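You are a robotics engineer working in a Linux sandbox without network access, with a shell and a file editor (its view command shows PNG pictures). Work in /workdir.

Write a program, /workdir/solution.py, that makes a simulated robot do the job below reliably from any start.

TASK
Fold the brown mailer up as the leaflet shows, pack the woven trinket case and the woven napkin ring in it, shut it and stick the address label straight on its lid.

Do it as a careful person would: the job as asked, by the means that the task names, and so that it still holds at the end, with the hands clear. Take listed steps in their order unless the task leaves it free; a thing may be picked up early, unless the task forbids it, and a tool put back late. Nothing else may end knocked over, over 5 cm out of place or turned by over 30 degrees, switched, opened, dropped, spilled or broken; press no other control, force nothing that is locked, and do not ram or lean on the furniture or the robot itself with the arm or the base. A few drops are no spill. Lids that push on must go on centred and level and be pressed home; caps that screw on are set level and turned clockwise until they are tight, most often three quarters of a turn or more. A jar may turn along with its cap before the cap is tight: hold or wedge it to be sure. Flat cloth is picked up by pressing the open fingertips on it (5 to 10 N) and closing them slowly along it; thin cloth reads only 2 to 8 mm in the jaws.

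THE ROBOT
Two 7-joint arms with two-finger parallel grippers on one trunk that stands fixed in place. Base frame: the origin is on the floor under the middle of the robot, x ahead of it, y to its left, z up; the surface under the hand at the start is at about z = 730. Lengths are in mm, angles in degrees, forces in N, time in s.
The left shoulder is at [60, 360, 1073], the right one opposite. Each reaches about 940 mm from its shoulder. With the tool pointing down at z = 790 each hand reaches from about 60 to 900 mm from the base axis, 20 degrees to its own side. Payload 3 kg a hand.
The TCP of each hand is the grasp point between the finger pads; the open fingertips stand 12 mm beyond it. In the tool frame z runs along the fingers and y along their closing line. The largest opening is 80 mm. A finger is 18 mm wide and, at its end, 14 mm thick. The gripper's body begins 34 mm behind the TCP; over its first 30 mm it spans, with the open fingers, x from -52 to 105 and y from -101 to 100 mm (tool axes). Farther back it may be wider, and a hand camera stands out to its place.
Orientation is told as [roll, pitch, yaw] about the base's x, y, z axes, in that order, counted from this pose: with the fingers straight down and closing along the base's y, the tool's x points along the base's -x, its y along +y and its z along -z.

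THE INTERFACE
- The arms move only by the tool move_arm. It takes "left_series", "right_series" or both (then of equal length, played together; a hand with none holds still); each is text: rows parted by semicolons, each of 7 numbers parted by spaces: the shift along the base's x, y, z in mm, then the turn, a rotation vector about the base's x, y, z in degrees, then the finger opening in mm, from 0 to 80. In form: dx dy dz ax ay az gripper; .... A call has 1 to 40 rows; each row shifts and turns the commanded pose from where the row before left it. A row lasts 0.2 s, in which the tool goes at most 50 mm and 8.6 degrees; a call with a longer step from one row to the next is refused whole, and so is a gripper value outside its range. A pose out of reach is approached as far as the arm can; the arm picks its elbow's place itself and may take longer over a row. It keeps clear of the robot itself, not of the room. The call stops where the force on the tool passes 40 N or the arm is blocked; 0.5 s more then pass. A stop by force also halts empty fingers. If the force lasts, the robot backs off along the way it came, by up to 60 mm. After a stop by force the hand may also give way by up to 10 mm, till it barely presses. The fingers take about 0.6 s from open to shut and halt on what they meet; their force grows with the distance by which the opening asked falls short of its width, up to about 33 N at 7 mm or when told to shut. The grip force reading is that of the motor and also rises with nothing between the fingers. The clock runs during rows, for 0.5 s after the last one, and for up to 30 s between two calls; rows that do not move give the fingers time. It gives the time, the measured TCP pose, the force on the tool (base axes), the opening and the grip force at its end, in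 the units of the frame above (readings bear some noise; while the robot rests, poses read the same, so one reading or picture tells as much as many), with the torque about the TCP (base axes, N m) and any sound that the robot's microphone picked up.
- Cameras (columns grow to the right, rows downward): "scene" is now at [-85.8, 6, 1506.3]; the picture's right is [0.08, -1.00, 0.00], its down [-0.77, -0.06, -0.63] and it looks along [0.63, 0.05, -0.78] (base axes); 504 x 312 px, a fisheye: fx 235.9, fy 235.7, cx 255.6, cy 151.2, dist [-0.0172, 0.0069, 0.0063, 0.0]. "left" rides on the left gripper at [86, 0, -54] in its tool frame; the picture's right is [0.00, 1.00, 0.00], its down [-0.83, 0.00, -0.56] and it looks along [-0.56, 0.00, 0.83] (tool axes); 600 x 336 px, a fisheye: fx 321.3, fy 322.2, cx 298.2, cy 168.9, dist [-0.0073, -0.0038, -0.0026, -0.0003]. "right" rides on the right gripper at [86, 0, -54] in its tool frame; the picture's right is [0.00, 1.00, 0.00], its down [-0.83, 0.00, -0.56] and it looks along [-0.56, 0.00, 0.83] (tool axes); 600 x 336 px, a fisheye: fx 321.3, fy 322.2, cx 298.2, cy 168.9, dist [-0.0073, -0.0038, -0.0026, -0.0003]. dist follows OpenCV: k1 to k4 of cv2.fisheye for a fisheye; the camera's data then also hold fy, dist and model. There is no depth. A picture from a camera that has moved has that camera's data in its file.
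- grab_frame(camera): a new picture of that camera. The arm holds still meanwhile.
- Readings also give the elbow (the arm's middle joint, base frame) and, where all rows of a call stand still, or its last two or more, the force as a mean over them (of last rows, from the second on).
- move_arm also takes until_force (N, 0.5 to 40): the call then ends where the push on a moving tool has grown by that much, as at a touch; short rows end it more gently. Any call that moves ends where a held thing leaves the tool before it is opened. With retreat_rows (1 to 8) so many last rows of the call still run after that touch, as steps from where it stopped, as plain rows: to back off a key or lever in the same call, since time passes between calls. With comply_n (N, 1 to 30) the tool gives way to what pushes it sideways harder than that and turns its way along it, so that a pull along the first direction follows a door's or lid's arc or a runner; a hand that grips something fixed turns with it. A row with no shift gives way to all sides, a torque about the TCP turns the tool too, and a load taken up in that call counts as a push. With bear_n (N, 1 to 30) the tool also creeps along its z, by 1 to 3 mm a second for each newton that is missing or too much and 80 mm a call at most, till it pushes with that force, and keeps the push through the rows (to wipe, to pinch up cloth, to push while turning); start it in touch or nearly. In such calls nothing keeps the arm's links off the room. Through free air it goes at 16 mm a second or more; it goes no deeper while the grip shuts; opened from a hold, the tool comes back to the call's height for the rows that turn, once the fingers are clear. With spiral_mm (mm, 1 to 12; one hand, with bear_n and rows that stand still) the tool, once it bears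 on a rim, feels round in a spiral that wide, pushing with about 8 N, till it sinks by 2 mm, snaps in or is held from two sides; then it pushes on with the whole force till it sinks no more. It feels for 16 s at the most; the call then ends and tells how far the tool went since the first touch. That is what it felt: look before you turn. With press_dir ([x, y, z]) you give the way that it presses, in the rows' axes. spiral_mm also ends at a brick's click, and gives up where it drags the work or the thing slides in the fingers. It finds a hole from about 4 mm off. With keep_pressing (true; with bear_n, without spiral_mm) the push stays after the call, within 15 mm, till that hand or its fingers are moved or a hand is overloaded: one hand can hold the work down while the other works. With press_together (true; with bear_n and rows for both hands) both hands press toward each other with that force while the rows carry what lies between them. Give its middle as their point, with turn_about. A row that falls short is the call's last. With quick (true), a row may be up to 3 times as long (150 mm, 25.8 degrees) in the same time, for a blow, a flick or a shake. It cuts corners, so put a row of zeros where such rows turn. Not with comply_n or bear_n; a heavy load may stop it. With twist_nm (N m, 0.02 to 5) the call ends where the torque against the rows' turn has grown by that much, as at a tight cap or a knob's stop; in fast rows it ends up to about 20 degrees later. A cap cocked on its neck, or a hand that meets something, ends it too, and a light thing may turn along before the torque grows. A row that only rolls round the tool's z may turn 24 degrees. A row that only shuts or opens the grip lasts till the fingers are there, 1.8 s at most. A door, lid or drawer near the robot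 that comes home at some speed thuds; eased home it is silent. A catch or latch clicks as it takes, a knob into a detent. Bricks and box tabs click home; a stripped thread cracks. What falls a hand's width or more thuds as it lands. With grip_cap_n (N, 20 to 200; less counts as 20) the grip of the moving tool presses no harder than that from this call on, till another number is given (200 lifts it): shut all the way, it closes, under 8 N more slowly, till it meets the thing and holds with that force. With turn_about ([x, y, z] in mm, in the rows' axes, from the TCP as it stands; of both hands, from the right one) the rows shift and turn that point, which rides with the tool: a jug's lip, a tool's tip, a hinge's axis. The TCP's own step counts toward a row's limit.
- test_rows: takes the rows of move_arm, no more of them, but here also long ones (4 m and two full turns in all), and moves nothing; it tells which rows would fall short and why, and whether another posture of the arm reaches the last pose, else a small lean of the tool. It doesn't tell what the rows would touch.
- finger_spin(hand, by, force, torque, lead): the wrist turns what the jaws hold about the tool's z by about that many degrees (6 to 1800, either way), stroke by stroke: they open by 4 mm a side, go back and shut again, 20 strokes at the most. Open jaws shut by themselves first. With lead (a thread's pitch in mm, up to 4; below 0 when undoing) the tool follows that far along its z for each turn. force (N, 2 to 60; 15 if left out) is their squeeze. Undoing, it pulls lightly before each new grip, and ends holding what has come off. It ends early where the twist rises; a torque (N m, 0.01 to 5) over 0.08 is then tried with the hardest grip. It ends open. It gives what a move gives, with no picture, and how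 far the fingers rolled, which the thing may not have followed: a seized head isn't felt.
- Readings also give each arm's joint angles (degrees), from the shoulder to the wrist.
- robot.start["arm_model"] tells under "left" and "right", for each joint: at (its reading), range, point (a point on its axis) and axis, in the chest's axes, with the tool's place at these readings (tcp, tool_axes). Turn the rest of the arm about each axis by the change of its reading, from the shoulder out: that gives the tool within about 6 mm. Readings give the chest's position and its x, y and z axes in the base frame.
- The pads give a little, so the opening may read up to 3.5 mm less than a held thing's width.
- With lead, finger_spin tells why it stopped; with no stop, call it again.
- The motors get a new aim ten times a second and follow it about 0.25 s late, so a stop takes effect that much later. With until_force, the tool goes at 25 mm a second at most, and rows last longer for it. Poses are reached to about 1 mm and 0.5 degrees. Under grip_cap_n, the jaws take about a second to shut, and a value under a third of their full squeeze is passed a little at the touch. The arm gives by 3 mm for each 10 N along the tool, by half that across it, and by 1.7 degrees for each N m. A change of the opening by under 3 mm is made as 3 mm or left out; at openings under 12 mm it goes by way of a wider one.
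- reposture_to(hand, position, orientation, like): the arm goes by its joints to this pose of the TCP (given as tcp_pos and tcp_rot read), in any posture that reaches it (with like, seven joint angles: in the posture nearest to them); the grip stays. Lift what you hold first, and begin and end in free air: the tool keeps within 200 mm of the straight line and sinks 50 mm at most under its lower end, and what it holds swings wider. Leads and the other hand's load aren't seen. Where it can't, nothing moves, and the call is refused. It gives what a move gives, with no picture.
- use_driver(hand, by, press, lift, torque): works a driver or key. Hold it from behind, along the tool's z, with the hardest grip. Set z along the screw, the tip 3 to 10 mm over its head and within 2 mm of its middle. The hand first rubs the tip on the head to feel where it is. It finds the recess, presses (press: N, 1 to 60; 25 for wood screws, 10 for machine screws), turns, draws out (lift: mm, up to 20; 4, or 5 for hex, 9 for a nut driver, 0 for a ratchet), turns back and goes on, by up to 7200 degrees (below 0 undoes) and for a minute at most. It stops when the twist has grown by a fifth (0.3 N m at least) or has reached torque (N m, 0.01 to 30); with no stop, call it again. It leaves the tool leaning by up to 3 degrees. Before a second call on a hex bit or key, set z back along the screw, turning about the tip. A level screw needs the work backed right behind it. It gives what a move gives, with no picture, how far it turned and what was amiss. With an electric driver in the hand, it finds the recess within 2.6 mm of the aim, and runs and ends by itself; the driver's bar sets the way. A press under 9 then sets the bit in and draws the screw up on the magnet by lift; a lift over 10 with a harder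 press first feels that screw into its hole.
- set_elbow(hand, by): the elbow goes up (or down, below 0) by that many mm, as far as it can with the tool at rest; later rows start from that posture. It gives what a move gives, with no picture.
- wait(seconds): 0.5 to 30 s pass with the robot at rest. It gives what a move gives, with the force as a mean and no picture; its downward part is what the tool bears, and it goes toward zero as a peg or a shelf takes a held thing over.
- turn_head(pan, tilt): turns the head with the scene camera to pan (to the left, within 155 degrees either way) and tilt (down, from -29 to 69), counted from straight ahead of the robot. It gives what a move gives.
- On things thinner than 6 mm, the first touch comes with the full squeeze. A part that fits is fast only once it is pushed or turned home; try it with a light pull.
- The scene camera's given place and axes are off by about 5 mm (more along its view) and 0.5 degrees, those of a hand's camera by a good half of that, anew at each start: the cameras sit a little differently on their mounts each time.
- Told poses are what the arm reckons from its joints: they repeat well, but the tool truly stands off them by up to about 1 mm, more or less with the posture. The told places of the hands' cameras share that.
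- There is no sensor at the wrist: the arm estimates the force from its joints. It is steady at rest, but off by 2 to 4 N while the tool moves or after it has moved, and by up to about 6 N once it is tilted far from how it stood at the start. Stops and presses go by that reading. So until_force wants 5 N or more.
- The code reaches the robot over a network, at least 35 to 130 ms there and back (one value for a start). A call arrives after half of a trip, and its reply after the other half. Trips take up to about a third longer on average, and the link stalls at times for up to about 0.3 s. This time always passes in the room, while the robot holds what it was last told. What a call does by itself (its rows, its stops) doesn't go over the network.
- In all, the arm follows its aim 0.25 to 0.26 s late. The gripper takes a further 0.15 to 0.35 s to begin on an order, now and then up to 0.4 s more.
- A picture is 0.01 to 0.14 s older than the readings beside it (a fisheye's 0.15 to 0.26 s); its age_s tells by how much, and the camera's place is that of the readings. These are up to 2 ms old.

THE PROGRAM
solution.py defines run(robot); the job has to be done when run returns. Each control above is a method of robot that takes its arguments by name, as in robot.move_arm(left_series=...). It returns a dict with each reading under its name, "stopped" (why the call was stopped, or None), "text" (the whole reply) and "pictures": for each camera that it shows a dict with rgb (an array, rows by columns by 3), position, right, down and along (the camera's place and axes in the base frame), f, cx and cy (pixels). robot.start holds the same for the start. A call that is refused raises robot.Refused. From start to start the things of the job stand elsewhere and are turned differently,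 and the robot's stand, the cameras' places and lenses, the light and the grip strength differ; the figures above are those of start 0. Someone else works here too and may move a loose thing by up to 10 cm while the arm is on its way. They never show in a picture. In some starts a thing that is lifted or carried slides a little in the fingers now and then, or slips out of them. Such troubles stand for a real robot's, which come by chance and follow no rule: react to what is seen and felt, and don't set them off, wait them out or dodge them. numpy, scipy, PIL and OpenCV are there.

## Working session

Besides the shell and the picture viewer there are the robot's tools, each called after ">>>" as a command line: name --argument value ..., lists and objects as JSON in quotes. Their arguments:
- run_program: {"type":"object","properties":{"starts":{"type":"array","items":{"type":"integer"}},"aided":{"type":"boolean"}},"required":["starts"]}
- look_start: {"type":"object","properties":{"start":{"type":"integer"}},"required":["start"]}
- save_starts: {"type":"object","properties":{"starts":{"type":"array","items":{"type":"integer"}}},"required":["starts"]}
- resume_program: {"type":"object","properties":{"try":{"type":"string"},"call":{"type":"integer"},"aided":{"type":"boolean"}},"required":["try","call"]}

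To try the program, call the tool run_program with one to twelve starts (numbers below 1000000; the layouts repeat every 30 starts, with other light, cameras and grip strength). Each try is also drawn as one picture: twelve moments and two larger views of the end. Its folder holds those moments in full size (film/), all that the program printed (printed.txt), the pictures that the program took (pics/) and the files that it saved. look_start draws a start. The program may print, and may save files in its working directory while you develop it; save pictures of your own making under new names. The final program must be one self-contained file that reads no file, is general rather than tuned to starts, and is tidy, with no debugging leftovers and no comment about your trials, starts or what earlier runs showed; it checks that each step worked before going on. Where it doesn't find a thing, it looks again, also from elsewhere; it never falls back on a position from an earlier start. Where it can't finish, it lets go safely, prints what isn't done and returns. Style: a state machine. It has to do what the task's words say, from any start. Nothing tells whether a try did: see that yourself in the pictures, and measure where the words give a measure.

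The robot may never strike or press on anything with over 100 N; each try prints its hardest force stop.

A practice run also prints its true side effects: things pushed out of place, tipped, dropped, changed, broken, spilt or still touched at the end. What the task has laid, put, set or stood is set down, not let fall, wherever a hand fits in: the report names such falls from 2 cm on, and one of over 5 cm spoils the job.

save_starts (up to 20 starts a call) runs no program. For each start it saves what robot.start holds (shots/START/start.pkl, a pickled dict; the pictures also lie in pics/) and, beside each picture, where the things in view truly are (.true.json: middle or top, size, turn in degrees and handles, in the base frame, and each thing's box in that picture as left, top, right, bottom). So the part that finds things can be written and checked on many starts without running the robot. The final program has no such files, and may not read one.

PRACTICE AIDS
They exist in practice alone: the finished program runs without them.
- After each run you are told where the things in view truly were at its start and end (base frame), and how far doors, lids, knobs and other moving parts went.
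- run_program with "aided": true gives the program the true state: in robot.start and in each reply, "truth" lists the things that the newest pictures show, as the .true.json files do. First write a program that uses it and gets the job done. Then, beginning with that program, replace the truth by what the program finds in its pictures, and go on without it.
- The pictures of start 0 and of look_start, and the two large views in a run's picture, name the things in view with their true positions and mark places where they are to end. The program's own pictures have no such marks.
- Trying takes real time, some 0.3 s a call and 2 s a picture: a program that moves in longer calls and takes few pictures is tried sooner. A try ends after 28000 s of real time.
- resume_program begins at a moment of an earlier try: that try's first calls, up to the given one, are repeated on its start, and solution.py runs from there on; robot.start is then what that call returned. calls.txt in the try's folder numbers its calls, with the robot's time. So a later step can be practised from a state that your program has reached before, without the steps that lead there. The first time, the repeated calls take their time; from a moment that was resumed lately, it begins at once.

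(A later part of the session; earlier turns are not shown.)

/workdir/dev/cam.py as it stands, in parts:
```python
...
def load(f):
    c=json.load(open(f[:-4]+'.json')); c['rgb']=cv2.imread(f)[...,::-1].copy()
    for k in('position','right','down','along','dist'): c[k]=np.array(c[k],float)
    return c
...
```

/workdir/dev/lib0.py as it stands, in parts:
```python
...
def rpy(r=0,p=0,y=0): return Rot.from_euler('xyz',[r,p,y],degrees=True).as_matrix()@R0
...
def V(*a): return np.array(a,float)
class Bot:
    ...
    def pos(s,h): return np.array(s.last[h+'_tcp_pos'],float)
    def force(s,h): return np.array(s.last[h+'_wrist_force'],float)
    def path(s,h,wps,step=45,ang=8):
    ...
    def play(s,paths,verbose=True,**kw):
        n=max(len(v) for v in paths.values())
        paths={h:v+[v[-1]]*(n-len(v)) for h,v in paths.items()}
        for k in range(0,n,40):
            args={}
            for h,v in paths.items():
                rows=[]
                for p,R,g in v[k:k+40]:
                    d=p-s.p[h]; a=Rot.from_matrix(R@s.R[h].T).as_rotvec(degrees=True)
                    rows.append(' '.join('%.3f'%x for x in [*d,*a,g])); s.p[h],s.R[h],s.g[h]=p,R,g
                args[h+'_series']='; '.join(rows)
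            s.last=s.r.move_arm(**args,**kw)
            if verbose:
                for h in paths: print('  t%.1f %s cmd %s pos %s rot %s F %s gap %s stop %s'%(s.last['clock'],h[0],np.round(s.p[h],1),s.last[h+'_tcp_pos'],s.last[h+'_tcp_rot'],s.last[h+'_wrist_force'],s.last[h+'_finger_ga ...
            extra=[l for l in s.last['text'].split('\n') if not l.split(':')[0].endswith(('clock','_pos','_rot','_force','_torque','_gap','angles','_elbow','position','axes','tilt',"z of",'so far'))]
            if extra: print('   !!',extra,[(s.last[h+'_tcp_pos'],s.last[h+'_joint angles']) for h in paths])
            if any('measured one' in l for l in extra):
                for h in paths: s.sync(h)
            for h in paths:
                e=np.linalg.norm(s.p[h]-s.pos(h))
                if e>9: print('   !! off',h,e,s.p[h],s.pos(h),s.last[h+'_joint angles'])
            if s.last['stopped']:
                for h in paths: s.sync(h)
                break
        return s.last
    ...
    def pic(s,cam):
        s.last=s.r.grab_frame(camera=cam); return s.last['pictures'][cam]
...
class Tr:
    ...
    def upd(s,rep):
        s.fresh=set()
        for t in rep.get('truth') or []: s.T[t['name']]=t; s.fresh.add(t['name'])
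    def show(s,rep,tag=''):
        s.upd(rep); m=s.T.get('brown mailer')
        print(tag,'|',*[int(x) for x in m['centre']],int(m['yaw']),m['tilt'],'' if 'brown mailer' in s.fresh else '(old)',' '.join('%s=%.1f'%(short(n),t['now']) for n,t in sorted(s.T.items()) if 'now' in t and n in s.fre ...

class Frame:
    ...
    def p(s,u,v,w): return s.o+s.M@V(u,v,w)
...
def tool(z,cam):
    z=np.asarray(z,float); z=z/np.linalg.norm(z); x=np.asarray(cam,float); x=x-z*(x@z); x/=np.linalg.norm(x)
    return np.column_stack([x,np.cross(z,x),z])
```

>>> resume_program --try "007_start0" --call 18 --aided true

```text
start 0: the program ran to its end; ended at 29 s after 3 calls; force stops 2, the hardest at 40 N; side effects: order box is still touched; picture: runs/008_start0/film.png
truly, at the start (base frame, mm): brown mailer middle [410.0, -30.0, 731.0], turned -84.0 degrees; woven trinket case middle [421.0, 275.0, 741.0], turned -167.0 degrees; brown mailer inside top [414.0, -30.0, 733.0], turned -84.0 degrees; woven napkin ring middle [534.0, 216.0, 740.0], turned 26.0 degrees; address label middle [689.0, -242.0, 805.0], turned -92.0 degrees; label feeder middle [732.0, -243.0, 767.0], turned -92.0 degrees; brown mailer right lid wing middle [578.0, -116.0, 731.0], turned to 0.0 degrees (shut 90.0, open 0.0); brown mailer right back ear middle [499.0, -134.0, 731.0], turned to 0.0 degrees (shut 90.0, open 0.0); brown mailer right inner wall middle [429.0, -214.0, 731.0], turned to -0.0 degrees (shut 90.0, open 0.0); brown mailer right wall top middle [425.0, -183.0, 731.0], turned to -0.0 degrees (shut 90.0, open 0.0); brown mailer right outer wall middle [422.0, -152.0, 731.0], turned to -0.0 degrees (shut 90.0, open 0.0); brown mailer lid middle [567.0,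 -14.0, 731.0], turned to -0.0 degrees (shut 90.0, open 0.0); brown mailer tuck flap middle [642.0, -6.0, 731.0], turned to -0.0 degrees (shut 90.0, open 0.0); brown mailer back wall middle [489.0, -22.0, 731.0], turned to -0.0 degrees (shut 90.0, open 0.0); brown mailer right front ear middle [343.0, -150.0, 731.0], turned to -0.0 degrees (shut 90.0, open 0.0); brown mailer left lid wing middle [557.0, 88.0, 731.0], turned to 0.0 degrees (shut 90.0, open 0.0)
truly, at the end (base frame, mm): brown mailer middle [413.0, -26.0, 732.0], turned -85.0 degrees; woven trinket case middle [421.0, 275.0, 741.0], turned -167.0 degrees; brown mailer inside top [417.0, -26.0, 733.0], turned -85.0 degrees; woven napkin ring middle [534.0, 216.0, 740.0], turned 26.0 degrees; address label middle [689.0, -242.0, 805.0], turned -92.0 degrees; brown mailer right front ear middle [345.0, -145.0, 732.0], turned to 0.0 degrees (shut 90.0, open 0.0); brown mailer back wall middle [492.0, -19.0, 731.0], turned to 0.0 degrees (shut 90.0, open 0.0); brown mailer left back ear middle [481.0, 93.0, 732.0], turned to 0.1 degrees (shut 90.0, open 0.0); brown mailer left outer wall middle [401.0, 95.0, 732.0], turned to 0.1 degrees (shut 90.0, open 0.0); brown mailer front wall middle [333.0, -33.0, 732.0], turned to -0.0 degrees (shut 90.0, open 0.0); brown mailer left wall top middle [398.0, 127.0, 732.0], turned to -0.0 degrees (shut 90.0, open 0.0); brown mailer left front ear middle [324.0, 79.0, 732.0], turned to 0.0 degrees (shut 90.0, open 0.0); brown mailer lid middle [570.0, -12.0, 732.0], turned to 0.0 degrees (shut 90.0, open 0.0); brown mailer left lid wing middle [561.0, 91.0, 732.0], turned to 0.0 degrees (shut 90.0, open 0.0); brown mailer right outer wall middle [424.0, -148.0,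 732.0], turned to 0.4 degrees (shut 90.0, open 0.0); brown mailer left inner wall middle [396.0, 158.0, 732.0], turned to -0.0 degrees (shut 90.0, open 0.0)
truly, parts that move: brown mailer right lid wing turns from 90 (shut) to 0 (open) degrees: 0 at the start, 0 to 0 on the way, 0 at the end; brown mailer right back ear turns from 90 (shut) to 0 (open) degrees: 0 at the start, 0 to 0 on the way, 0 at the end; brown mailer right inner wall turns from 90 (shut) to 0 (open) degrees: -0 at the start, -0 to 1.2 on the way, 1.2 at the end; brown mailer right wall top turns from 90 (shut) to 0 (open) degrees: -0 at the start, -0 to 1.5 on the way, 1.1 at the end; brown mailer right outer wall turns from 90 (shut) to 0 (open) degrees: -0 at the start, -0 to 2.4 on the way, 0.4 at the end; brown mailer lid turns from 90 (shut) to 0 (open) degrees: -0 at the start, -0 to -0 on the way, 0 at the end; brown mailer tuck flap turns from 90 (shut) to 0 (open) degrees: -0 at the start, -0 to -0 on the way, -0 at the end; brown mailer back wall turns from 90 (shut) to 0 (open) degrees: -0 at the start, -0 to -0 on the way, 0 at the end
'size': [50.0, 52.0, 21.0], 'yaw': 26.0, 'tilt': 0, 'foot_top_z': [730.0, 751.0]}, {'name': 'address label', 'centre': [689.0, -242.0, 805.0], 'size': [60.0, 80.0, 0.0], 'yaw': -92.0, 'tilt': 0, 'foot_top_z': [805.0, 806.0]}, {'name': 'brown mailer right front ear', 'centre': [345.0, -145.0, 732.0], 'handles': [[350.0, -162.0, 732.0]], 'moves': 'turns', 'axis': [-1.0, -0.09, 0.0], 'pivot': [340.0, -123.0, 732.0], 'now': 0.0, 'shut_open': [90.0, 0.0]}, {'name': 'brown mailer back wall', 'centre': [492.0, -19.0, 731.0], 'moves': 'turns', 'axis': [0.09, -1.0, 0.0], 'pivot': [464.0, -21.0, 731.0], 'now': 0.0, 'shut_open': [90.0, 0.0]}, {'name': 'brown mailer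 left back ear', 'centre': [481.0, 93.0, 732.0], 'handles': [[475.0, 110.0, 732.0]], 'moves': 'turns', 'axis': [1.0, 0.09, 0.0], 'pivot': [485.0, 71.0, 731.0], 'now': 0.1, 'shut_open': [90.0, 0.0]}, {'name': 'brown mailer left outer wall', 'centre': [401.0, 95.0, 732.0], 'moves': 'turns', 'axis': [1.0, 0.09, 0.0], 'pivot': [404.0, 67.0, 732.0], 'now': 0.1, 'shut_open': [90.0, 0.0]}, {'name': 'brown mailer front wall', 'centre': [333.0, -33.0, 732.0], 'moves': 'turns', 'axis': [-0.09, 1.0, 0.0], 'pivot': [361.0, -31.0, 732.0], 'now': -0.0, 'shut_open': [90.0, 0.0]}, {'name': 'brown mailer left wall top', 'centre': [398.0, 127.0, 732.0], 'moves': 'turns', 'axis': [1.0, 0.09, 0.0], 'pivot': [399.0, 124.0, 732.0], 'now': -0.0, 'shut_open': [90.0, 0.0]}, {'name': 'brown mailer left front ear', 'centre': [324.0, 79.0, 732.0], 'handles': [[326.0, 96.0, 732.0]], 'moves': 'turns', 'axis': [1.0, 0.09, 0.0], 'pivot': [324.0, 56.0, 732.0], 'now': 0.0, 'shut_open': [90.0, 0.0]}, {'name': 'brown mailer lid', 'centre': [570.0, -12.0, 732.0], 'moves': 'turns', 'axis': [0.09, -1.0, 0.0], 'pivot': [521.0, -16.0, 731.0], 'now': 0.0, 'shut_open': [90.0, 0.0]}, {'name': 'brown mailer right outer wall', 'centre': [424.0, -148.0, 732.0], 'moves': 'turns', 'axis': [-1.0, -0.09, 0.0], 'pivot': [421.0, -119.0, 732.0], 'now': 0.4, 'shut_open': [90.0, 0.0]}, {'name': 'brown mailer left lid wing', 'centre': [561.0, 91.0, 732.0], 'handles': [[570.0, 111.0, 732.0]], 'moves': 'turns', 'axis': [1.0, 0.09, 0.0], 'pivot': [561.0, 70.0, 732.0], 'now': 0.0, 'shut_open': [90.0, 0.0]}, {'name': 'brown mailer left inner wall', 'centre': [396.0, 158.0, 732.0], 'handles': [[394.0, 178.0, 732.0]], 'moves': 'turns', 'axis': [1.0, 0.09, 0.0], 'pivot': [398.0, 130.0, 732.0], 'now': -0.0, 'shut_open': [90.0, 0.0]}],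 'pictures': {}}
['Refused', 'start']
```

```bash
cd /workdir; cat runs/$(ls runs | tail -1)/printed.txt | head -24 | cut -c1-600
```

```text
   !! ['right hand out of reach, approached as far as the arm can: row 2 (row 2: joint 6 at its end (1 is at the shoulder); short by 32.0 mm and 0.0 degrees)'] [([281.1, -110.6, 754.0], [124.3, 51.4, -47.2, 169.3, -0.1, -32.9, 85.7])]
   !! off right 32.15084571395861 [ 283.04310687 -108.17075818  722.        ] [ 281.1 -110.6  754. ] [124.3, 51.4, -47.2, 169.3, -0.1, -32.9, 85.7]
clock: 28.2
left_tcp_pos: [440.0, 23.4, 745.2]
left_tcp_rot: [0.0, 0.2, -173.1]
left_wrist_force: [1.7, -0.1, 0.9]
left_torque: [0.0, 0.14, -0.23]
left_finger_gap: 50.0
left_grasp_force: 0.2
left_joint angles: [23.8, 32.9, 14.0, 131.6, -25.9, 17.8, -112.7]
left_elbow: [271.0, 245.0, 1294.9]
right_tcp_pos: [281.1, -110.6, 754.0]
right_tcp_rot: [0.1, -35.1, 5.7]
right_wrist_force: [-0.8, -0.3, 2.5]
right_torque: [0.0, 0.11, 0.3]
right_finger_gap: 0.0
right_grasp_force: 25.3
right_joint angles: [124.3, 51.4, -47.2, 169.3, -0.1, -32.9, 85.7]
right_elbow: [-49.0, -93.0, 1226.0]
right hand out of reach, approached as far as the arm can: row 2 (row 2: joint 6 at its end (1 is at the shoulder); short by 32.0 mm and 0.0 degrees)
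right joints allow a turn about the tool's z of: [50.0, -300.0]
chest position: [0.1, 0.0, 1073.0]
chest axes: [[1.0, 0.0, 0.0], [0.0, 1.0, 0.0], [0.0, 0.0, 1.0]]
head pan, tilt: [4.4, 50.9]
```

```bash
cd /workdir/dev; sed -i "s/if any('measured one' in l for l in extra):/if any('measured one' in l or 'out of reach' in l for l in extra):/" lib0.py; cat > e7.py <<'E'
def run(robot):
    b=Bot(robot); T=Tr(); T.upd(robot.start); F=Frame(410,-30,-84.2)
    L,R='left','right'
    def S(tag): T.show(b.last,tag+' Fr%s Fl%s r%s'%(b.force(R),b.force(L),np.round(F.M.T@(b.pos(R)-F.o),1)))
    def go(h,u,v,w,Rm=None,g=None,**k): return b.go(h,F.p(u,v,w),Rm,g,verbose=False,**k)
    b.play({L:b.path(L,[(F.p(-30,0,150),F.R(0,0,-90),50)]),R:b.path(R,[(F.p(235,0,150),F.R(0,0,90),40)])})
    b.pic(R)
    go(L,-30,0,22); go(L,-30,0,9,step=1.5); S('hold')
    go(R,228,0,20); go(R,228,0,12,step=1.5); S('down')
    go(R,218.5,0,12,step=1.5); S('push')
    Lh=212-93.3
    for th in [1,2,3,4,5,6,8,10,12,15,20,25,30,35,40]:
        t=math.radians(th)
        go(R,93.3+(Lh-2.5-min(th,10)*0.35)*math.cos(t)+9,0,12+Lh*math.sin(t),step=1.5); S('th%d'%th)
    b.pic(L); b.pic(R); b.pic('scene')
    go(R,260,0,100); S('rel')
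E
cat lib0.py e7.py > ../solution.py
```

```text
(no output)
```

>>> run_program --starts '[0]' --aided true

```text
start 0: the program ran to its end; ended at 33 s after 26 calls; force stops 0; side effects: order box is still touched; picture: runs/009_start0/film.png
truly, at the start (base frame, mm): brown mailer middle [410.0, -30.0, 731.0], turned -84.0 degrees; woven trinket case middle [421.0, 275.0, 741.0], turned -167.0 degrees; brown mailer inside top [414.0, -30.0, 733.0], turned -84.0 degrees; woven napkin ring middle [534.0, 216.0, 740.0], turned 26.0 degrees; address label middle [689.0, -242.0, 805.0], turned -92.0 degrees; label feeder middle [732.0, -243.0, 767.0], turned -92.0 degrees; brown mailer right lid wing middle [578.0, -116.0, 731.0], turned to 0.0 degrees (shut 90.0, open 0.0); brown mailer right back ear middle [499.0, -134.0, 731.0], turned to 0.0 degrees (shut 90.0, open 0.0); brown mailer right inner wall middle [429.0, -214.0, 731.0], turned to -0.0 degrees (shut 90.0, open 0.0); brown mailer right wall top middle [425.0, -183.0, 731.0], turned to -0.0 degrees (shut 90.0, open 0.0); brown mailer right outer wall middle [422.0, -152.0, 731.0], turned to -0.0 degrees (shut 90.0, open 0.0); brown mailer lid middle [567.0, -14.0, 731.0], turned to -0.0 degrees (shut 90.0, open 0.0); brown mailer tuck flap middle [642.0, -6.0, 731.0], turned to -0.0 degrees (shut 90.0, open 0.0); brown mailer back wall middle [489.0, -22.0, 731.0], turned to -0.0 degrees (shut 90.0, open 0.0); brown mailer right front ear middle [343.0, -150.0, 731.0], turned to -0.0 degrees (shut 90.0, open 0.0); brown mailer left lid wing middle [557.0, 88.0, 731.0], turned to 0.0 degrees (shut 90.0, open 0.0)
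truly, at the end (base frame, mm): brown mailer middle [410.0, -30.0, 731.0], turned -84.0 degrees; woven trinket case middle [421.0, 275.0, 741.0], turned -167.0 degrees; brown mailer inside top [414.0, -30.0, 733.0], turned -84.0 degrees; woven napkin ring middle [534.0, 216.0, 740.0], turned 26.0 degrees; address label middle [689.0, -242.0, 805.0], turned -92.0 degrees; brown mailer back wall middle [490.0, -22.0, 731.0], turned to 0.0 degrees (shut 90.0, open 0.0); brown mailer front wall middle [331.0, -38.0, 732.0], turned to 0.0 degrees (shut 90.0, open 0.0); brown mailer left outer wall middle [398.0, 91.0, 732.0], turned to 0.0 degrees (shut 90.0, open 0.0); brown mailer left back ear middle [477.0, 90.0, 732.0], turned to 0.0 degrees (shut 90.0, open 0.0); brown mailer left front ear middle [321.0, 74.0, 732.0], turned to 0.0 degrees (shut 90.0, open 0.0); brown mailer right inner wall middle [429.0, -214.0, 733.0], turned to 1.1 degrees (shut 90.0, open 0.0); brown mailer left wall top middle [395.0, 123.0, 732.0], turned to -0.0 degrees (shut 90.0, open 0.0); brown mailer right wall top middle [426.0, -183.0, 732.0], turned to 1.1 degrees (shut 90.0, open 0.0); brown mailer right outer wall middle [423.0, -152.0, 731.0], turned to 0.0 degrees (shut 90.0, open 0.0); brown mailer left inner wall middle [392.0, 154.0, 732.0], turned to -0.0 degrees (shut 90.0, open 0.0); brown mailer lid middle [568.0, -14.0, 732.0], turned to -0.0 degrees (shut 90.0, open 0.0)
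truly, parts that move: brown mailer right lid wing turns from 90 (shut) to 0 (open) degrees: 0 at the start, 0 to 0 on the way, 0 at the end; brown mailer right back ear turns from 90 (shut) to 0 (open) degrees: 0 at the start, 0 to 0 on the way, 0 at the end; brown mailer right inner wall turns from 90 (shut) to 0 (open) degrees: -0 at the start, -0 to 1.5 on the way, 1.1 at the end; brown mailer right wall top turns from 90 (shut) to 0 (open) degrees: -0 at the start, -0 to 1.6 on the way, 1.1 at the end; brown mailer right outer wall turns from 90 (shut) to 0 (open) degrees: -0 at the start, -0 to 1.3 on the way, 0 at the end; brown mailer lid turns from 90 (shut) to 0 (open) degrees: -0 at the start, -0 to -0 on the way, -0 at the end; brown mailer tuck flap turns from 90 (shut) to 0 (open) degrees: -0 at the start, -0 to -0 on the way, -0 at the end; brown mailer back wall turns from 90 (shut) to 0 (open) degrees: -0 at the start, -0 to -0 on the way, 0 at the end
  t3.1 l cmd [ 4.07e+02 -2.00e-01  8.80e+02] pos [406.0, -0.2, 880.4] rot [0.2, 0.1, -83.9] F [0.9, 0.4, 1.0] gap 50.0 stop None
  t3.1 r cmd [ 433.7 -263.8  880. ] pos [433.7, -263.8, 880.6] rot [-0.1, -0.3, 95.6] F [-0.1, -0.5, 2.6] gap 40.0 stop None
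hold Fr[0.3 0.9 2. ] Fl[-3.4  3.7 15.3] r[234.9  -0.4 150.7] | 410 -30 731 -84 0  
down Fr[-0.2 -1.4  2.4] Fl[-3.2  2.9 15.8] r[227.7  -0.   12.5] | 410 -31 731 -84 0  
push Fr[  1.  -11.1   0.7] Fl[-3.   2.7 15.1] r[221.2   0.6  13.1] | 410 -31 731 -84 0  
th1 Fr[  0.3 -10.6   0.6] Fl[-2.9  3.1 15.5] r[221.2   0.7  14.4] | 410 -31 731 -84 0  Router=0.7
th2 Fr[ 0.6 -9.5  0. ] Fl[-3.   3.8 15.4] r[220.7   0.8  17. ] | 410 -30 731 -84 0  Rinner=0.5 Router=1.3 Rtop=0.7
th3 Fr[  1.6 -11.5  -0.2] Fl[-2.8  4.  15.2] r[220.5   0.4  18.9] | 410 -30 731 -84 0  Rinner=1.5 Router=1.3 Rtop=1.6
th4 Fr[-1.2 -1.6  0.1] Fl[-2.7  3.4 14.8] r[216.1   0.6  20.6] | 410 -30 731 -84 0  Rinner=1.2 Rtop=1.1
th5 Fr[-1.3 -1.2  1.2] Fl[-2.3  3.7 14.8] r[ 2.159e+02 -1.000e-01  2.240e+01] | 410 -30 731 -84 0  Rinner=1.2 Rtop=1.1
th6 Fr[-1.2  0.1 -0.6] Fl[-2.5  3.7 15.1] r[215.8   0.7  25. ] | 410 -30 731 -84 0  Rinner=1.2 Rtop=1.1
th8 Fr[-1.3 -2.2 -0.4] Fl[-2.2  3.3 14.6] r[214.1   0.8  28.8] | 410 -30 731 -84 0  Rinner=1.2 Rtop=1.1
th10 Fr[-0.2 -1.3 -0.8] Fl[-2.1  3.5 14.7] r[212.8   1.   33.4] | 410 -30 731 -84 0  Rinner=1.2 Rtop=1.1
th12 Fr[ 0.4 -0.4 -1.9] Fl[-2.1  3.4 14.6] r[212.6   0.6  37.4] | 410 -30 731 -84 0  Rinner=1.2 Rtop=1.1
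th15 Fr[-1.3  0.1  0.3] Fl[-2.2  3.5 14.9] r[210.5   0.6  43.5] | 410 -30 731 -84 0  Rinner=1.2 Rtop=1.1
th20 Fr[-0.5 -1.7 -0.8] Fl[-2.4  3.5 15.6] r[208.    1.7  52.9] | 410 -30 731 -84 0  Rinner=1.2 Rtop=1.1
th25 Fr[-0.6 -0.2  0.2] Fl[-2.4  3.6 16.1] r[204.7   0.5  63.4] | 410 -30 731 -84 0  Rinner=1.2 Rtop=1.1
th30 Fr[-0.5 -0.7 -0.7] Fl[-1.8  2.8 14.6] r[200.7   0.6  71.8] | 410 -30 731 -84 0  Rinner=1.1 Rtop=1.1
th35 Fr[-0.5 -1.4 -1. ] Fl[-1.8  2.7 14.5] r[194.3   0.4  80.5] | 410 -30 731 -84 0  Rinner=1.1 Rtop=1.1
th40 Fr[-0.2 -0.8 -1.1] Fl[-2.3  2.6 15.2] r[188.4   0.2  89.1] | 410 -30 731 -84 0  Rinner=1.1 Rtop=1.1
rel Fr[-0.2  1.2  1.6] Fl[-0.6  2.1 14.5] r[2.594e+02 2.000e-01 1.011e+02] | 410 -30 731 -84 0  Rinner=1.1 Rtop=1.1
```

```bash
cd /workdir/dev; cat > kin.py <<'E'
import numpy as np, pickle
from lib0 import *
S=pickle.load(open('/workdir/shots/0/start.pkl','rb'))
AM=S['arm_model']; CH=np.array([0,0,1073.])
def rod(a,t):
    K=np.array([[0,-a[2],a[1]],[a[2],0,-a[0]],[-a[1],a[0],0]]); return np.eye(3)+np.sin(t)*K+(1-np.cos(t))*K@K
def fk(h,q):
    m=AM[h]; R=np.eye(3); t=np.zeros(3); ax=[];pt=[]
    for i in range(7):
        a=np.array(m['axis'][i]);a/=np.linalg.norm(a); p=np.array(m['point'][i])+CH
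        ax.append(R@a); pt.append(R@p+t)
        Ri=rod(a,np.radians(q[i]-m['at'][i])); t=t+R@(p-Ri@p); R=R@Ri
    return R@(np.array(m['tcp'])+CH)+t, R@np.array(m['tool_axes']).T, np.array(ax), np.array(pt)
def ik(h,p,Rt,q0=None,it=150):
    m=AM[h]; rg=np.array(m['range']); q=np.array(m['at'] if q0 is None else q0,float)
    for k in range(it):
        P,R,ax,pt=fk(h,q)
        e=np.r_[(p-P)/1000,Rot.from_matrix(Rt@R.T).as_rotvec()*0.3]
        J=np.vstack([np.cross(ax,(P-pt)/1000).T,ax.T*0.3])
        Ji=J.T@np.linalg.inv(J@J.T+1e-5*np.eye(6))
        lo=(q-rg[:,0]);hi=(rg[:,1]-q)
        g=(np.exp(-lo/12)-np.exp(-hi/12))*0.3; g[2]-=np.radians(q[2])*0.01; g[4]-=np.radians(q[4])*0.01
        dq=Ji@e; n=np.abs(dq).max(); dq*=min(1,0.2/(n+1e-9))
        dq+= (np.eye(7)-Ji@J)@g*(1 if k<it-8 else 0)
        q=np.clip(q+np.degrees(dq),rg[:,0],rg[:,1])
    P,R,ax,pt=fk(h,q)
    err=np.linalg.norm(p-P)+np.degrees(np.linalg.norm(Rot.from_matrix(Rt@R.T).as_rotvec()))
    return q,err,np.minimum(q-rg[:,0],rg[:,1]-q).min(),pt
if __name__=='__main__':
    np.set_printoptions(precision=0,suppress=True)
    print(fk('right',[124.3, 51.4, -47.2, 169.3, -0.1, -32.9, 85.7])[0])
    for x in(320,400,480,560,640):
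        for nm,z,cam in [('down',(0,0,-1),(0,-1,0)),('in30',(0,.5,-.87),(0,1,0)),('in30c',(0,.5,-.87),(0,-1,0)),('in60',(0,.87,-.5),(0,1,0)),('in90',(0,1,0),(0,0,1)),('fw30',(.5,0,-.87),(-1,0,0)),('fw45',(.7,0,-.7),(1,0,0)),('bk45',(-.7,0,-.7),(-1,0,0))]:
            q=None
            for s in(0.3,0.6,1):
                Rt=tool(z,cam); rv=Rot.from_matrix(Rt@rpy(0,0,90).T).as_rotvec(); 
                q,e,m,pt=ik('right',V(x,-80,760),Rot.from_rotvec(rv*s).as_matrix()@rpy(0,0,90),q,60)
            print(x,nm,q,'err %.0f margin %.0f'%(e,m),pt[3])
E
python3 kin.py
```

```text
[ 281. -110.  754.]
320 down [ 31.  20.   9. 155. -31.   6. -19.] err 0 margin 19 [ 213. -254. 1341.]
320 in30 [ 24.  22.  21. 147. 122.  16.  12.] err 0 margin 27 [ 220. -255. 1338.]
320 in30c [-12.  39.  39. 163. -12. -25. -61.] err 0 margin 8 [ 314. -360. 1278.]
320 in60 [ -3.  30.  28. 152. 115.  47.  -6.] err 0 margin 22 [ 282. -333. 1311.]
320 in90 [-16.  50.  24. 146.  94.  73. -14.] err 0 margin 28 [ 348. -407. 1219.]
320 fw30 [104.  37. -33. 161.  26. -22.  53.] err 0 margin 11 [  45. -110. 1283.]
320 fw45 [  59.   21.   -2.  152. -117.   41.   -8.] err 0 margin 22 [ 160. -198. 1339.]
320 bk45 [ 26.  31.  11. 131.  23.  59.  17.] err 0 margin 43 [ 262. -246. 1303.]
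400 down [ 29.  24.   7. 146. -16.  11. -39.] err 0 margin 28 [ 233. -253. 1329.]
400 in30 [ 12.  27.  27. 140. 100.  13.  26.] err 0 margin 34 [ 258. -280. 1320.]
400 in30c [-20.  41.  42. 152. -13. -13. -64.] err 0 margin 20 [ 318. -395. 1270.]
400 in60 [ -7.  34.  29. 142. 104.  43.   4.] err 0 margin 32 [ 299. -350. 1296.]
400 in90 [-17.  51.  25. 136.  90.  71.  -4.] err 0 margin 38 [ 349. -414. 1215.]
400 fw30 [ 88.  38. -32. 153.  21. -22.  44.] err 0 margin 11 [ 114. -111. 1278.]
400 fw45 [  54.   25.   -8.  144. -124.   35.  -11.] err 0 margin 30 [ 191. -200. 1326.]
400 bk45 [ 24.  37.   7. 117.  19.  67.  17.] err 0 margin 57 [ 290. -247. 1275.]
480 down [ 25.  29.   7. 134. -11.  17. -48.] err 0 margin 40 [ 260. -255. 1309.]
480 in30 [  7.  32.  26. 132.  75.  13.  45.] err 0 margin 42 [ 285. -295. 1301.]
480 in30c [-22.  44.  44. 140.  -1.  -2. -77.] err 0 margin 31 [ 325. -404. 1258.]
480 in60 [ -9.  39.  29. 131.  93.  41.  14.] err 0 margin 43 [ 317. -361. 1274.]
480 in90 [-17.  54.  26. 125.  87.  70.   5.] err 0 margin 45 [ 356. -415. 1200.]
480 fw30 [ 74.  40. -28. 143.  19. -19.  35.] err 0 margin 14 [ 171. -123. 1269.]
480 fw45 [  48.   30.  -11.  133. -128.   29.  -15.] err 0 margin 36 [ 223. -200. 1306.]
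480 bk45 [ 22.  45.   5. 100.  16.  76.  18.] err 0 margin 54 [ 319. -246. 1236.]
560 down [ 22.  36.   6. 120.  -9.  25. -55.] err 0 margin 54 [ 289. -256. 1281.]
560 in30 [  9.  37.  19. 122.  58.  19.  59.] err 0 margin 52 [ 306. -294. 1278.]
560 in30c [-17.  46.  40. 126.   8.   8. -86.] err 0 margin 41 [ 336. -389. 1245.]
560 in60 [ -9.  45.  27. 119.  81.  41.  25.] err 0 margin 54 [ 337. -366. 1246.]
560 in90 [-16.  58.  25. 111.  83.  70.  15.] err 0 margin 41 [ 366. -411. 1176.]
560 fw30 [ 63.  43. -26. 132.  17. -14.  29.] err 0 margin 19 [ 216. -137. 1253.]
560 fw45 [  43.   36.  -12.  120. -129.   22.  -19.] err 0 margin 35 [ 257. -201. 1280.]
560 bk45 [21. 57.  4. 78. 14. 87. 18.] err 0 margin 42 [ 347. -245. 1178.]
640 down [ 20.  44.   6. 103.  -7.  33. -60.] err 0 margin 55 [ 318. -256. 1244.]
640 in30 [ 12.  44.  12. 107.  47.  27.  68.] err 0 margin 51 [ 328. -287. 1245.]
640 in30c [-10.  50.  34. 110.  12.  19. -90.] err 0 margin 49 [ 350. -366. 1222.]
640 in60 [ -7.  52.  25. 104.  70.  43.  37.] err 0 margin 47 [ 356. -363. 1210.]
640 in90 [-13.  65.  24.  95.  79.  71.  25.] err 0 margin 34 [ 377. -399. 1141.]
640 fw30 [ 53.  48. -24. 118.  13.  -7.  28.] err 0 margin 26 [ 257. -152. 1230.]
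640 fw45 [  38.   44.  -14.  106. -125.   15.  -27.] err 0 margin 39 [ 290. -205. 1245.]
640 bk45 [ 16.  84.  15.  29.   1. 110.  24.] err 1 margin 15 [ 364. -250. 1029.]
```

```bash
cd /workdir/dev; cat >> lib0.py <<'E'
import builtins
_log=open('log.txt','w')
def print(*a,**k):
    builtins.print(*a,**k,file=_log); _log.flush()
np.set_printoptions(precision=1,suppress=True)
E
sed -i "s/^_log=open('log.txt','w')/import os,sys\n_log=open('log.txt','w') if 'runs' in os.getcwd() else sys.stdout/" lib0.py
cat > e8.py <<'E'
def run(robot):
    b=Bot(robot); T=Tr(); T.upd(robot.start); F=Frame(410,-30,-84.2)
    L,R='left','right'
    def S(tag): T.show(b.last,tag+' Fr%s r%s'%(b.force(R),np.round(F.M.T@(b.pos(R)-F.o),1)))
    def go(h,u,v,w,Rm=None,g=None,**k): return b.go(h,F.p(u,v,w),Rm,g,verbose=False,**k)
    def seq(h,pts,**k): return b.play({h:b.path(h,[(F.p(*p),) for p in pts],**k)},verbose=False)
    b.play({L:b.path(L,[(F.p(-50,30,150),F.R(0,0,-90),50),(None,F.R(0,0,-179))]),R:b.path(R,[(F.p(235,0,150),F.R(0,0,90),40)])})
    b.pic(R)
    go(L,-50,30,22); go(L,-50,30,9,step=1.5); S('hold')
    go(R,228,0,20)
    Lh=212-93.3
    def arc(th,pre,w0=12): t=math.radians(th); return (93.3+(Lh-pre)*math.cos(t)+9,0,w0+Lh*math.sin(t))
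    seq(R,[(226,0,12),(218.5,0,12),arc(2.5,3.5)],step=1.5); S('first')
    seq(R,[(224,0,17)],step=1.5); S('rel')
    seq(R,[(224,0,12),(218.5,0,12)],step=1.5); S('push')
    for th in [2,4,6,8,12,16,20,30,40]:
        seq(R,[arc(th,3+min(th,10)*0.1)],step=1.5); S('th%d'%th)
    go(R,230,0,b.p[R][2]-730); S('rel')
    go(R,230,0,120)
    b.play({R:b.path(R,[(F.p(150,-140,120),F.R(0,0,45),0),(F.p(70,-125,80),F.R(0,0,0))])})
    b.pic('scene'); b.pic(R)
    go(R,70,-125,0)
    def pt(th,pre=2,ov=12):
        t=math.radians(th)
        if th<=90: return (70,-51.5-(57-pre)*math.cos(t)-9-1.4*math.sin(t),12.3+1.4+57*math.sin(t)-ov)
        r=57-ov
        return (70,-51.5-r*math.cos(t)-1.4*math.sin(t)-9,12.3+1.4+r*math.sin(t)-1.4*math.cos(t))
    seq(R,[pt(0)],step=1.5); S('push')
    cur=0
    for top in [5,10,20,40,60,80,90,100,110,120,130,140]:
        seq(R,[pt(t,2 if t<50 else 0) for t in np.arange(cur,top+.1,2.5 if top<=60 else 5)]); S('to%d'%top)
        cur=top
        if top==60:
            seq(L,[(-50,30,30),(-60,100,30),(-60,100,20)]); go(L,-60,100,9,step=1.5)
        if top>=60:
            cur=max(30,top-70)
            seq(R,[pt(t,0) for t in np.arange(top,cur-.1,-10)]); S('   back to %d'%cur)
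    b.last=robot.wait(seconds=10); S('wait')
E
cat lib0.py e8.py > ../solution.py; cat > L <<'E'
#!/bin/bash
cd /workdir; d=runs/$(ls runs | tail -1); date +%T; cat $d/log.txt | cut -c1-${1:-200}; tail -5 $d/printed.txt
E
chmod +x L
```

```text
(no output)
```

>>> run_program --starts '[0]' --aided true

```text
start 0: the program ran to its end; ended at 106 s after 47 calls; force stops 0; side effects: order box back is still touched; order box left back ear is still touched; picture: runs/010_start0/film.png
truly, at the start (base frame, mm): brown mailer middle [410.0, -30.0, 731.0], turned -84.0 degrees; woven trinket case middle [421.0, 275.0, 741.0], turned -167.0 degrees; brown mailer inside top [414.0, -30.0, 733.0], turned -84.0 degrees; woven napkin ring middle [534.0, 216.0, 740.0], turned 26.0 degrees; address label middle [689.0, -242.0, 805.0], turned -92.0 degrees; label feeder middle [732.0, -243.0, 767.0], turned -92.0 degrees; brown mailer right lid wing middle [578.0, -116.0, 731.0], turned to 0.0 degrees (shut 90.0, open 0.0); brown mailer right back ear middle [499.0, -134.0, 731.0], turned to 0.0 degrees (shut 90.0, open 0.0); brown mailer right inner wall middle [429.0, -214.0, 731.0], turned to -0.0 degrees (shut 90.0, open 0.0); brown mailer right wall top middle [425.0, -183.0, 731.0], turned to -0.0 degrees (shut 90.0, open 0.0); brown mailer right outer wall middle [422.0, -152.0, 731.0], turned to -0.0 degrees (shut 90.0, open 0.0); brown mailer lid middle [567.0, -14.0, 731.0], turned to -0.0 degrees (shut 90.0, open 0.0); brown mailer tuck flap middle [642.0, -6.0, 731.0], turned to -0.0 degrees (shut 90.0, open 0.0); brown mailer back wall middle [489.0, -22.0, 731.0], turned to -0.0 degrees (shut 90.0, open 0.0); brown mailer right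 front ear middle [343.0, -150.0, 731.0], turned to -0.0 degrees (shut 90.0, open 0.0); brown mailer left lid wing middle [557.0, 88.0, 731.0], turned to 0.0 degrees (shut 90.0, open 0.0)
truly, at the end (base frame, mm): brown mailer middle [412.0, -32.0, 732.0], turned -84.0 degrees; woven trinket case middle [421.0, 275.0, 741.0], turned -167.0 degrees; brown mailer inside top [416.0, -31.0, 733.0], turned -84.0 degrees; woven napkin ring middle [534.0, 216.0, 740.0], turned 26.0 degrees; address label middle [689.0, -242.0, 805.0], turned -92.0 degrees; brown mailer left back ear middle [477.0, 89.0, 732.0], turned to 0.1 degrees (shut 90.0, open 0.0); brown mailer back wall middle [491.0, -23.0, 731.0], turned to -0.0 degrees (shut 90.0, open 0.0); brown mailer right front ear middle [346.0, -152.0, 732.0], turned to 0.0 degrees (shut 90.0, open 0.0); brown mailer left lid wing middle [558.0, 88.0, 732.0], turned to 0.2 degrees (shut 90.0, open 0.0); brown mailer lid middle [569.0, -14.0, 731.0], turned to 0.1 degrees (shut 90.0, open 0.0); brown mailer front wall middle [332.0, -41.0, 732.0], turned to 1.2 degrees (shut 90.0, open 0.0); brown mailer right outer wall middle [425.0, -153.0, 736.0], turned to 8.0 degrees (shut 90.0, open 0.0); brown mailer left outer wall middle [398.0, 89.0, 732.0], turned to 0.0 degrees (shut 90.0, open 0.0); brown mailer right wall top middle [429.0, -184.0, 740.0], turned to -0.6 degrees (shut 90.0, open 0.0); brown mailer left wall top middle [395.0, 121.0, 732.0], turned to -0.0 degrees (shut 90.0, open 0.0); brown mailer tuck flap middle [643.0, -6.0, 732.0], turned to -0.0 degrees (shut 90.0, open 0.0)
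truly, parts that move: brown mailer right lid wing turns from 90 (shut) to 0 (open) degrees: 0 at the start, 0 to 0 on the way, 0 at the end; brown mailer right back ear turns from 90 (shut) to 0 (open) degrees: 0 at the start, 0 to 0 on the way, 0 at the end; brown mailer right inner wall turns from 90 (shut) to 0 (open) degrees: -0 at the start, -0.3 to 11.1 on the way, -0.3 at the end; brown mailer right wall top turns from 90 (shut) to 0 (open) degrees: -0 at the start, -0.6 to 11.5 on the way, -0.6 at the end; brown mailer right outer wall turns from 90 (shut) to 0 (open) degrees: -0 at the start, -0 to 31.8 on the way, 8 at the end; brown mailer lid turns from 90 (shut) to 0 (open) degrees: -0 at the start, -0 to 0.1 on the way, 0.1 at the end; brown mailer tuck flap turns from 90 (shut) to 0 (open) degrees: -0 at the start, -0 to -0 on the way, -0 at the end; brown mailer back wall turns from 90 (shut) to 0 (open) degrees: -0 at the start, -0 to -0 on the way, -0 at the end
```

```bash
/workdir/dev/L
```

```text
12:44:59
  t5.2 l cmd [434.8  22.8 880. ] pos [433.8, 22.8, 880.0] rot [0.1, 0.1, -173.4] F [0.3, -1.7, -0.9] gap 50.0 stop None
  t5.2 r cmd [ 433.7 -263.8  880. ] pos [433.6, -263.8, 880.5] rot [0.0, -0.3, 95.5] F [0.7, -1.7, 2.1] gap 40.0 stop None
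hold Fr[-0.4 -0.1  2.2] r[235.   -0.3 150.7] | 410 -31 731 -84 0  
first Fr[ -1.3 -11.   -0.5] r[220.9   0.1  17.4] | 410 -30 731 -84 0  Rinner=0.6 Router=1.4 Rtop=0.7
rel Fr[0.5 0.8 0.8] r[224.8  -0.   17.8] | 410 -30 731 -84 0  Rinner=0.6 Router=0.9 Rtop=0.9
push Fr[-0.2 -6.3  1.8] r[221.2   0.4  13.1] | 410 -30 731 -84 0  Rinner=0.6 Router=0.9 Rtop=0.9
th2 Fr[  0.2 -10.8   0. ] r[220.8   0.6  17.2] | 410 -30 731 -84 0  Rinner=0.9 Router=2.6 Rtop=1.3
th4 Fr[  0.  -10.4   0.8] r[220.    0.2  21.6] | 410 -30 731 -84 0  Rinner=3.2 Router=2.5 Rtop=3.5
th6 Fr[ 0.5 -8.7 -0.9] r[219.3   0.3  25.8] | 410 -30 731 -84 0  Rinner=6.7 Router=1.3 Rtop=6.9
th8 Fr[-0.9 -7.3  0.2] r[218.3   0.5  30.1] | 410 -30 731 -84 0  Rinner=8.9 Router=1.2 Rtop=9.1
th12 Fr[-0.5 -4.2  0.8] r[215.7   0.9  38.1] | 410 -30 731 -84 0  Rinner=11.1 Router=3.0 Rtop=11.5
th16 Fr[ 0.3 -3.4 -1. ] r[213.9   0.8  46.1] | 410 -30 731 -84 0  Rinner=10.5 Router=7.6 Rtop=11.1
th20 Fr[-0.4 -4.   0.1] r[211.    1.   54.4] | 410 -30 731 -84 0  Rinner=10.7 Router=11.5 Rtop=11.5
th30 Fr[ 0.3 -1.8 -1.3] r[202.1   0.8  72.6] | 410 -30 731 -84 0  Rinner=10.4 Router=21.7 Rtop=11.4
th40 Fr[ 0.3 -3.   0. ] r[190.5   0.6  89.1] | 410 -31 731 -84 0  Rinner=9.9 Router=31.8 Rtop=10.9
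rel Fr[-0.8  0.4  1.5] r[231.    0.8  89.1] | 410 -31 731 -84 0  Rinner=-0.3 Router=7.8 Rtop=-0.6
  t39.2 r cmd [ 292.7 -112.3  810. ] pos [293.0, -113.5, 810.2] rot [0.0, -0.3, 5.7] F [-0.6, -2.7, 1.5] gap 0.0 stop None
push Fr[-4.9 -3.1  0.9] r[  71.4 -116.     1.4] | 411 -31 731 -84 0  Router=7.8
to5 Fr[-3.3 -0.5 -1. ] r[  70.8 -115.3    6.9] | 411 -31 731 -84 0  front=2.4 Router=7.9
to10 Fr[-1.4 -0.1 -1.9] r[  70.9 -114.8   11.9] | 412 -31 731 -84 0  front=1.8 Router=7.9
to20 Fr[-0.1 -0.6  0.1] r[  70.6 -112.2   21. ] | 412 -31 731 -83 0  front=1.3 Router=7.9
to40 Fr[-1.3 -1.4 -0.7] r[  70.9 -103.5   38.4] | 412 -31 731 -84 0  front=1.3 Router=7.9 Rtop=-0.6
to60 Fr[-0.6 -0.6  0. ] r[ 70.5 -89.6  51.7] | 412 -31 731 -84 0  front=1.3 Router=7.9 Rtop=-0.6
   back to 30 Fr[ 1.9 -0.9  1.8] r[  70.9 -110.9   30.3] | 412 -32 732 -84 0  front=1.3 Router=7.9 Rtop=-0.6
to80 Fr[-1.6 -0.3  0.4] r[ 71.1 -71.8  58.5] | 412 -32 732 -84 0  front=1.3 Rinner=-0.3 Router=7.9 Rtop=-0.6
   back to 30 Fr[ 1.1 -1.2  2. ] r[  70.6 -111.1   30.5] | 412 -32 732 -84 0  front=1.3 Router=7.9 Rtop=-0.6
to90 Fr[-2.1 -1.2  1.4] r[ 71.2 -62.3  58.8] | 412 -32 732 -84 0  front=1.3 Rinner=-0.3 Router=7.9 Rtop=-0.6
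   back to 30 Fr[ 0.1 -0.8  1.9] r[  71.1 -110.3   30.1] | 412 -32 732 -84 0  front=1.3 Router=7.9 Rtop=-0.6
to100 Fr[-2.9 -1.4  1.8] r[ 71.5 -54.   59.2] | 412 -32 732 -84 0  front=1.3 Rinner=-0.3 Router=7.9 Rtop=-0.6
   back to 30 Fr[-0.6 -0.1  2.4] r[  71.6 -110.4   30.5] | 412 -32 732 -84 0  front=1.3 Router=7.9 Rtop=-0.6
to110 Fr[-2.8 -1.7  1.2] r[ 70.9 -46.9  56.7] | 412 -32 732 -84 0  front=1.3 Rinner=-0.3 Router=7.9 Rtop=-0.6
   back to 40 Fr[ 0.9 -0.6  0.3] r[  71.6 -105.5   38.7] | 412 -32 732 -84 0  front=1.3 Router=7.9 Rtop=-0.6
to120 Fr[-1.1  0.7  1.5] r[ 71.7 -39.4  54.3] | 412 -32 732 -84 0  front=1.2 Rinner=-0.3 Router=7.9 Rtop=-0.6
   back to 50 Fr[0.8 0.  0.5] r[ 71.3 -98.5  45.5] | 412 -32 732 -84 0  front=1.2 Lwing=0.2 Router=7.9 Rtop=-0.6
to130 Fr[-1.2 -1.   1.8] r[ 71.  -32.7  49.2] | 412 -32 732 -84 0  front=1.2 Lwing=0.2 Rinner=-0.3 Router=7.9 Rtop=-0.6
   back to 60 Fr[-0.5  0.2  0.3] r[ 71.3 -90.5  51.9] | 412 -32 732 -84 0  front=1.2 Lwing=0.2 Router=7.9 Rtop=-0.6
to140 Fr[-1.3 -0.7  1. ] r[ 71.  -27.1  43.5] | 412 -32 732 -84 0  front=1.2 Lwing=0.2 Rinner=-0.3 Router=7.9 Rtop=-0.6
   back to 70 Fr[ 1.7 -0.5  2.2] r[ 70.9 -81.5  56.2] | 412 -32 732 -84 0  front=1.2 Lwing=0.2 Router=7.9 Rtop=-0.6
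wait Fr[ 1.8 -0.5  2.1] r[ 71.1 -81.3  56.1] | 412 -32 732 -84 0  front=1.2 Lwing=0.2 Router=8.0 Rtop=-0.6
```

```bash
cd /workdir/dev; cat > e9.py <<'E'
def run(robot):
    b=Bot(robot); T=Tr(); T.upd(robot.start); F=Frame(410,-30,-84.2)
    L,R='left','right'
    def S(tag): T.show(b.last,tag+' Fr%s r%s'%(b.force(R),np.round(F.M.T@(b.pos(R)-F.o),1)))
    def go(h,u,v,w,Rm=None,g=None,**k): return b.go(h,F.p(u,v,w),Rm,g,verbose=False,**k)
    def seq(h,pts,**k): return b.play({h:b.path(h,[(F.p(*p),) for p in pts],**k)},verbose=False)
    U=35
    b.play({L:b.path(L,[(F.p(-50,30,150),F.R(0,0,-90),80),(F.p(0,30,100),F.R(0,0,-179))]),R:b.path(R,[(F.p(180,-125,150),F.R(0,0,0),0),(F.p(U,-125,80),)])})
    b.pic(R)
    go(L,0,30,22); go(L,0,30,8,step=1.5); S('hold')
    go(R,U,-125,0)
    def pt(th,pre=2,ov=12):
        t=math.radians(th)
        if th<=90: return (U,-51.5-(57-pre)*math.cos(t)-9-1.4*math.sin(t),12.3+1.4+57*math.sin(t)-ov)
        r=57-ov
        return (U,-51.5-r*math.cos(t)-1.4*math.sin(t)-9,12.3+1.4+r*math.sin(t)-1.4*math.cos(t))
    seq(R,[pt(0,4)],step=1.5); S('push')
    cur=0
    for top in [5,10,15,20,30,45,60,80,90,100,110,120,130,140]:
        seq(R,[pt(t,4 if t<25 else max(0,4-(t-25)/6)) for t in np.arange(cur,top+.1,2.5 if top<=60 else 5)]); S('to%d'%top)
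        if top==20 and T.T['brown mailer front wall']['now']<8: return
        cur=top
        if top==60:
            seq(L,[(0,30,30),(0,110,30),(0,110,20)]); go(L,0,110,9,step=1.5)
        if top>=60:
            cur=max(25,top-70)
            seq(R,[pt(t,0) for t in np.arange(top,cur-.1,-5)][1::2]+[pt(cur,0)]); S('   back to %d'%cur)
    b.last=robot.wait(seconds=10); S('wait')
E
cat lib0.py e9.py > ../solution.py
```

```text
(no output)
```

>>> run_program --starts '[0]' --aided true

```text
start 0: the program ran to its end; ended at 26 s after 11 calls; force stops 1, the hardest at 40 N; side effects: order box is still touched; picture: runs/011_start0/film.png
truly, at the start (base frame, mm): brown mailer middle [410.0, -30.0, 731.0], turned -84.0 degrees; woven trinket case middle [421.0, 275.0, 741.0], turned -167.0 degrees; brown mailer inside top [414.0, -30.0, 733.0], turned -84.0 degrees; woven napkin ring middle [534.0, 216.0, 740.0], turned 26.0 degrees; address label middle [689.0, -242.0, 805.0], turned -92.0 degrees; label feeder middle [732.0, -243.0, 767.0], turned -92.0 degrees; brown mailer right lid wing middle [578.0, -116.0, 731.0], turned to 0.0 degrees (shut 90.0, open 0.0); brown mailer right back ear middle [499.0, -134.0, 731.0], turned to 0.0 degrees (shut 90.0, open 0.0); brown mailer right inner wall middle [429.0, -214.0, 731.0], turned to -0.0 degrees (shut 90.0, open 0.0); brown mailer right wall top middle [425.0, -183.0, 731.0], turned to -0.0 degrees (shut 90.0, open 0.0); brown mailer right outer wall middle [422.0, -152.0, 731.0], turned to -0.0 degrees (shut 90.0, open 0.0); brown mailer lid middle [567.0, -14.0, 731.0], turned to -0.0 degrees (shut 90.0, open 0.0); brown mailer tuck flap middle [642.0, -6.0, 731.0],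 turned to -0.0 degrees (shut 90.0, open 0.0); brown mailer back wall middle [489.0, -22.0, 731.0], turned to -0.0 degrees (shut 90.0, open 0.0); brown mailer right front ear middle [343.0, -150.0, 731.0], turned to -0.0 degrees (shut 90.0, open 0.0); brown mailer left lid wing middle [557.0, 88.0, 731.0], turned to 0.0 degrees (shut 90.0, open 0.0)
truly, at the end (base frame, mm): brown mailer middle [414.0, -30.0, 731.0], turned -84.0 degrees; woven trinket case middle [421.0, 275.0, 741.0], turned -167.0 degrees; brown mailer inside top [418.0, -29.0, 733.0], turned -84.0 degrees; woven napkin ring middle [534.0, 216.0, 740.0], turned 26.0 degrees; address label middle [689.0, -242.0, 805.0], turned -92.0 degrees; brown mailer front wall middle [335.0, -39.0, 732.0], turned to -0.0 degrees (shut 90.0, open 0.0); brown mailer back wall middle [494.0, -21.0, 732.0], turned to 0.0 degrees (shut 90.0, open 0.0); brown mailer right front ear middle [349.0, -150.0, 732.0], turned to 0.1 degrees (shut 90.0, open 0.0); brown mailer left back ear middle [479.0, 91.0, 732.0], turned to 0.0 degrees (shut 90.0, open 0.0); brown mailer right back ear middle [505.0, -133.0, 732.0], turned to 0.0 degrees (shut 90.0, open 0.0); brown mailer left outer wall middle [400.0, 91.0, 732.0], turned to 0.0 degrees (shut 90.0, open 0.0); brown mailer right outer wall middle [428.0, -151.0, 732.0], turned to 0.0 degrees (shut 90.0, open 0.0); brown mailer lid middle [571.0, -12.0, 732.0], turned to 0.0 degrees (shut 90.0, open 0.0); brown mailer left front ear middle [323.0, 73.0, 732.0], turned to 0.0 degrees (shut 90.0, open 0.0); brown mailer left wall top middle [397.0, 123.0, 732.0], turned to -0.0 degrees (shut 90.0, open 0.0); brown mailer right wall top middle [431.0, -183.0, 732.0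], turned to -0.0 degrees (shut 90.0, open 0.0)
truly, parts that move: brown mailer right lid wing turns from 90 (shut) to 0 (open) degrees: 0 at the start, 0 to 0 on the way, 0 at the end; brown mailer right back ear turns from 90 (shut) to 0 (open) degrees: 0 at the start, 0 to 0 on the way, 0 at the end; brown mailer right inner wall turns from 90 (shut) to 0 (open) degrees: -0 at the start, -0 to -0 on the way, -0 at the end; brown mailer right wall top turns from 90 (shut) to 0 (open) degrees: -0 at the start, -0 to -0 on the way, -0 at the end; brown mailer right outer wall turns from 90 (shut) to 0 (open) degrees: -0 at the start, -0 to -0 on the way, 0 at the end; brown mailer lid turns from 90 (shut) to 0 (open) degrees: -0 at the start, -0 to -0 on the way, 0 at the end; brown mailer tuck flap turns from 90 (shut) to 0 (open) degrees: -0 at the start, -0 to -0 on the way, -0 at the end; brown mailer back wall turns from 90 (shut) to 0 (open) degrees: -0 at the start, -0 to 0.1 on the way, 0 at the end
```

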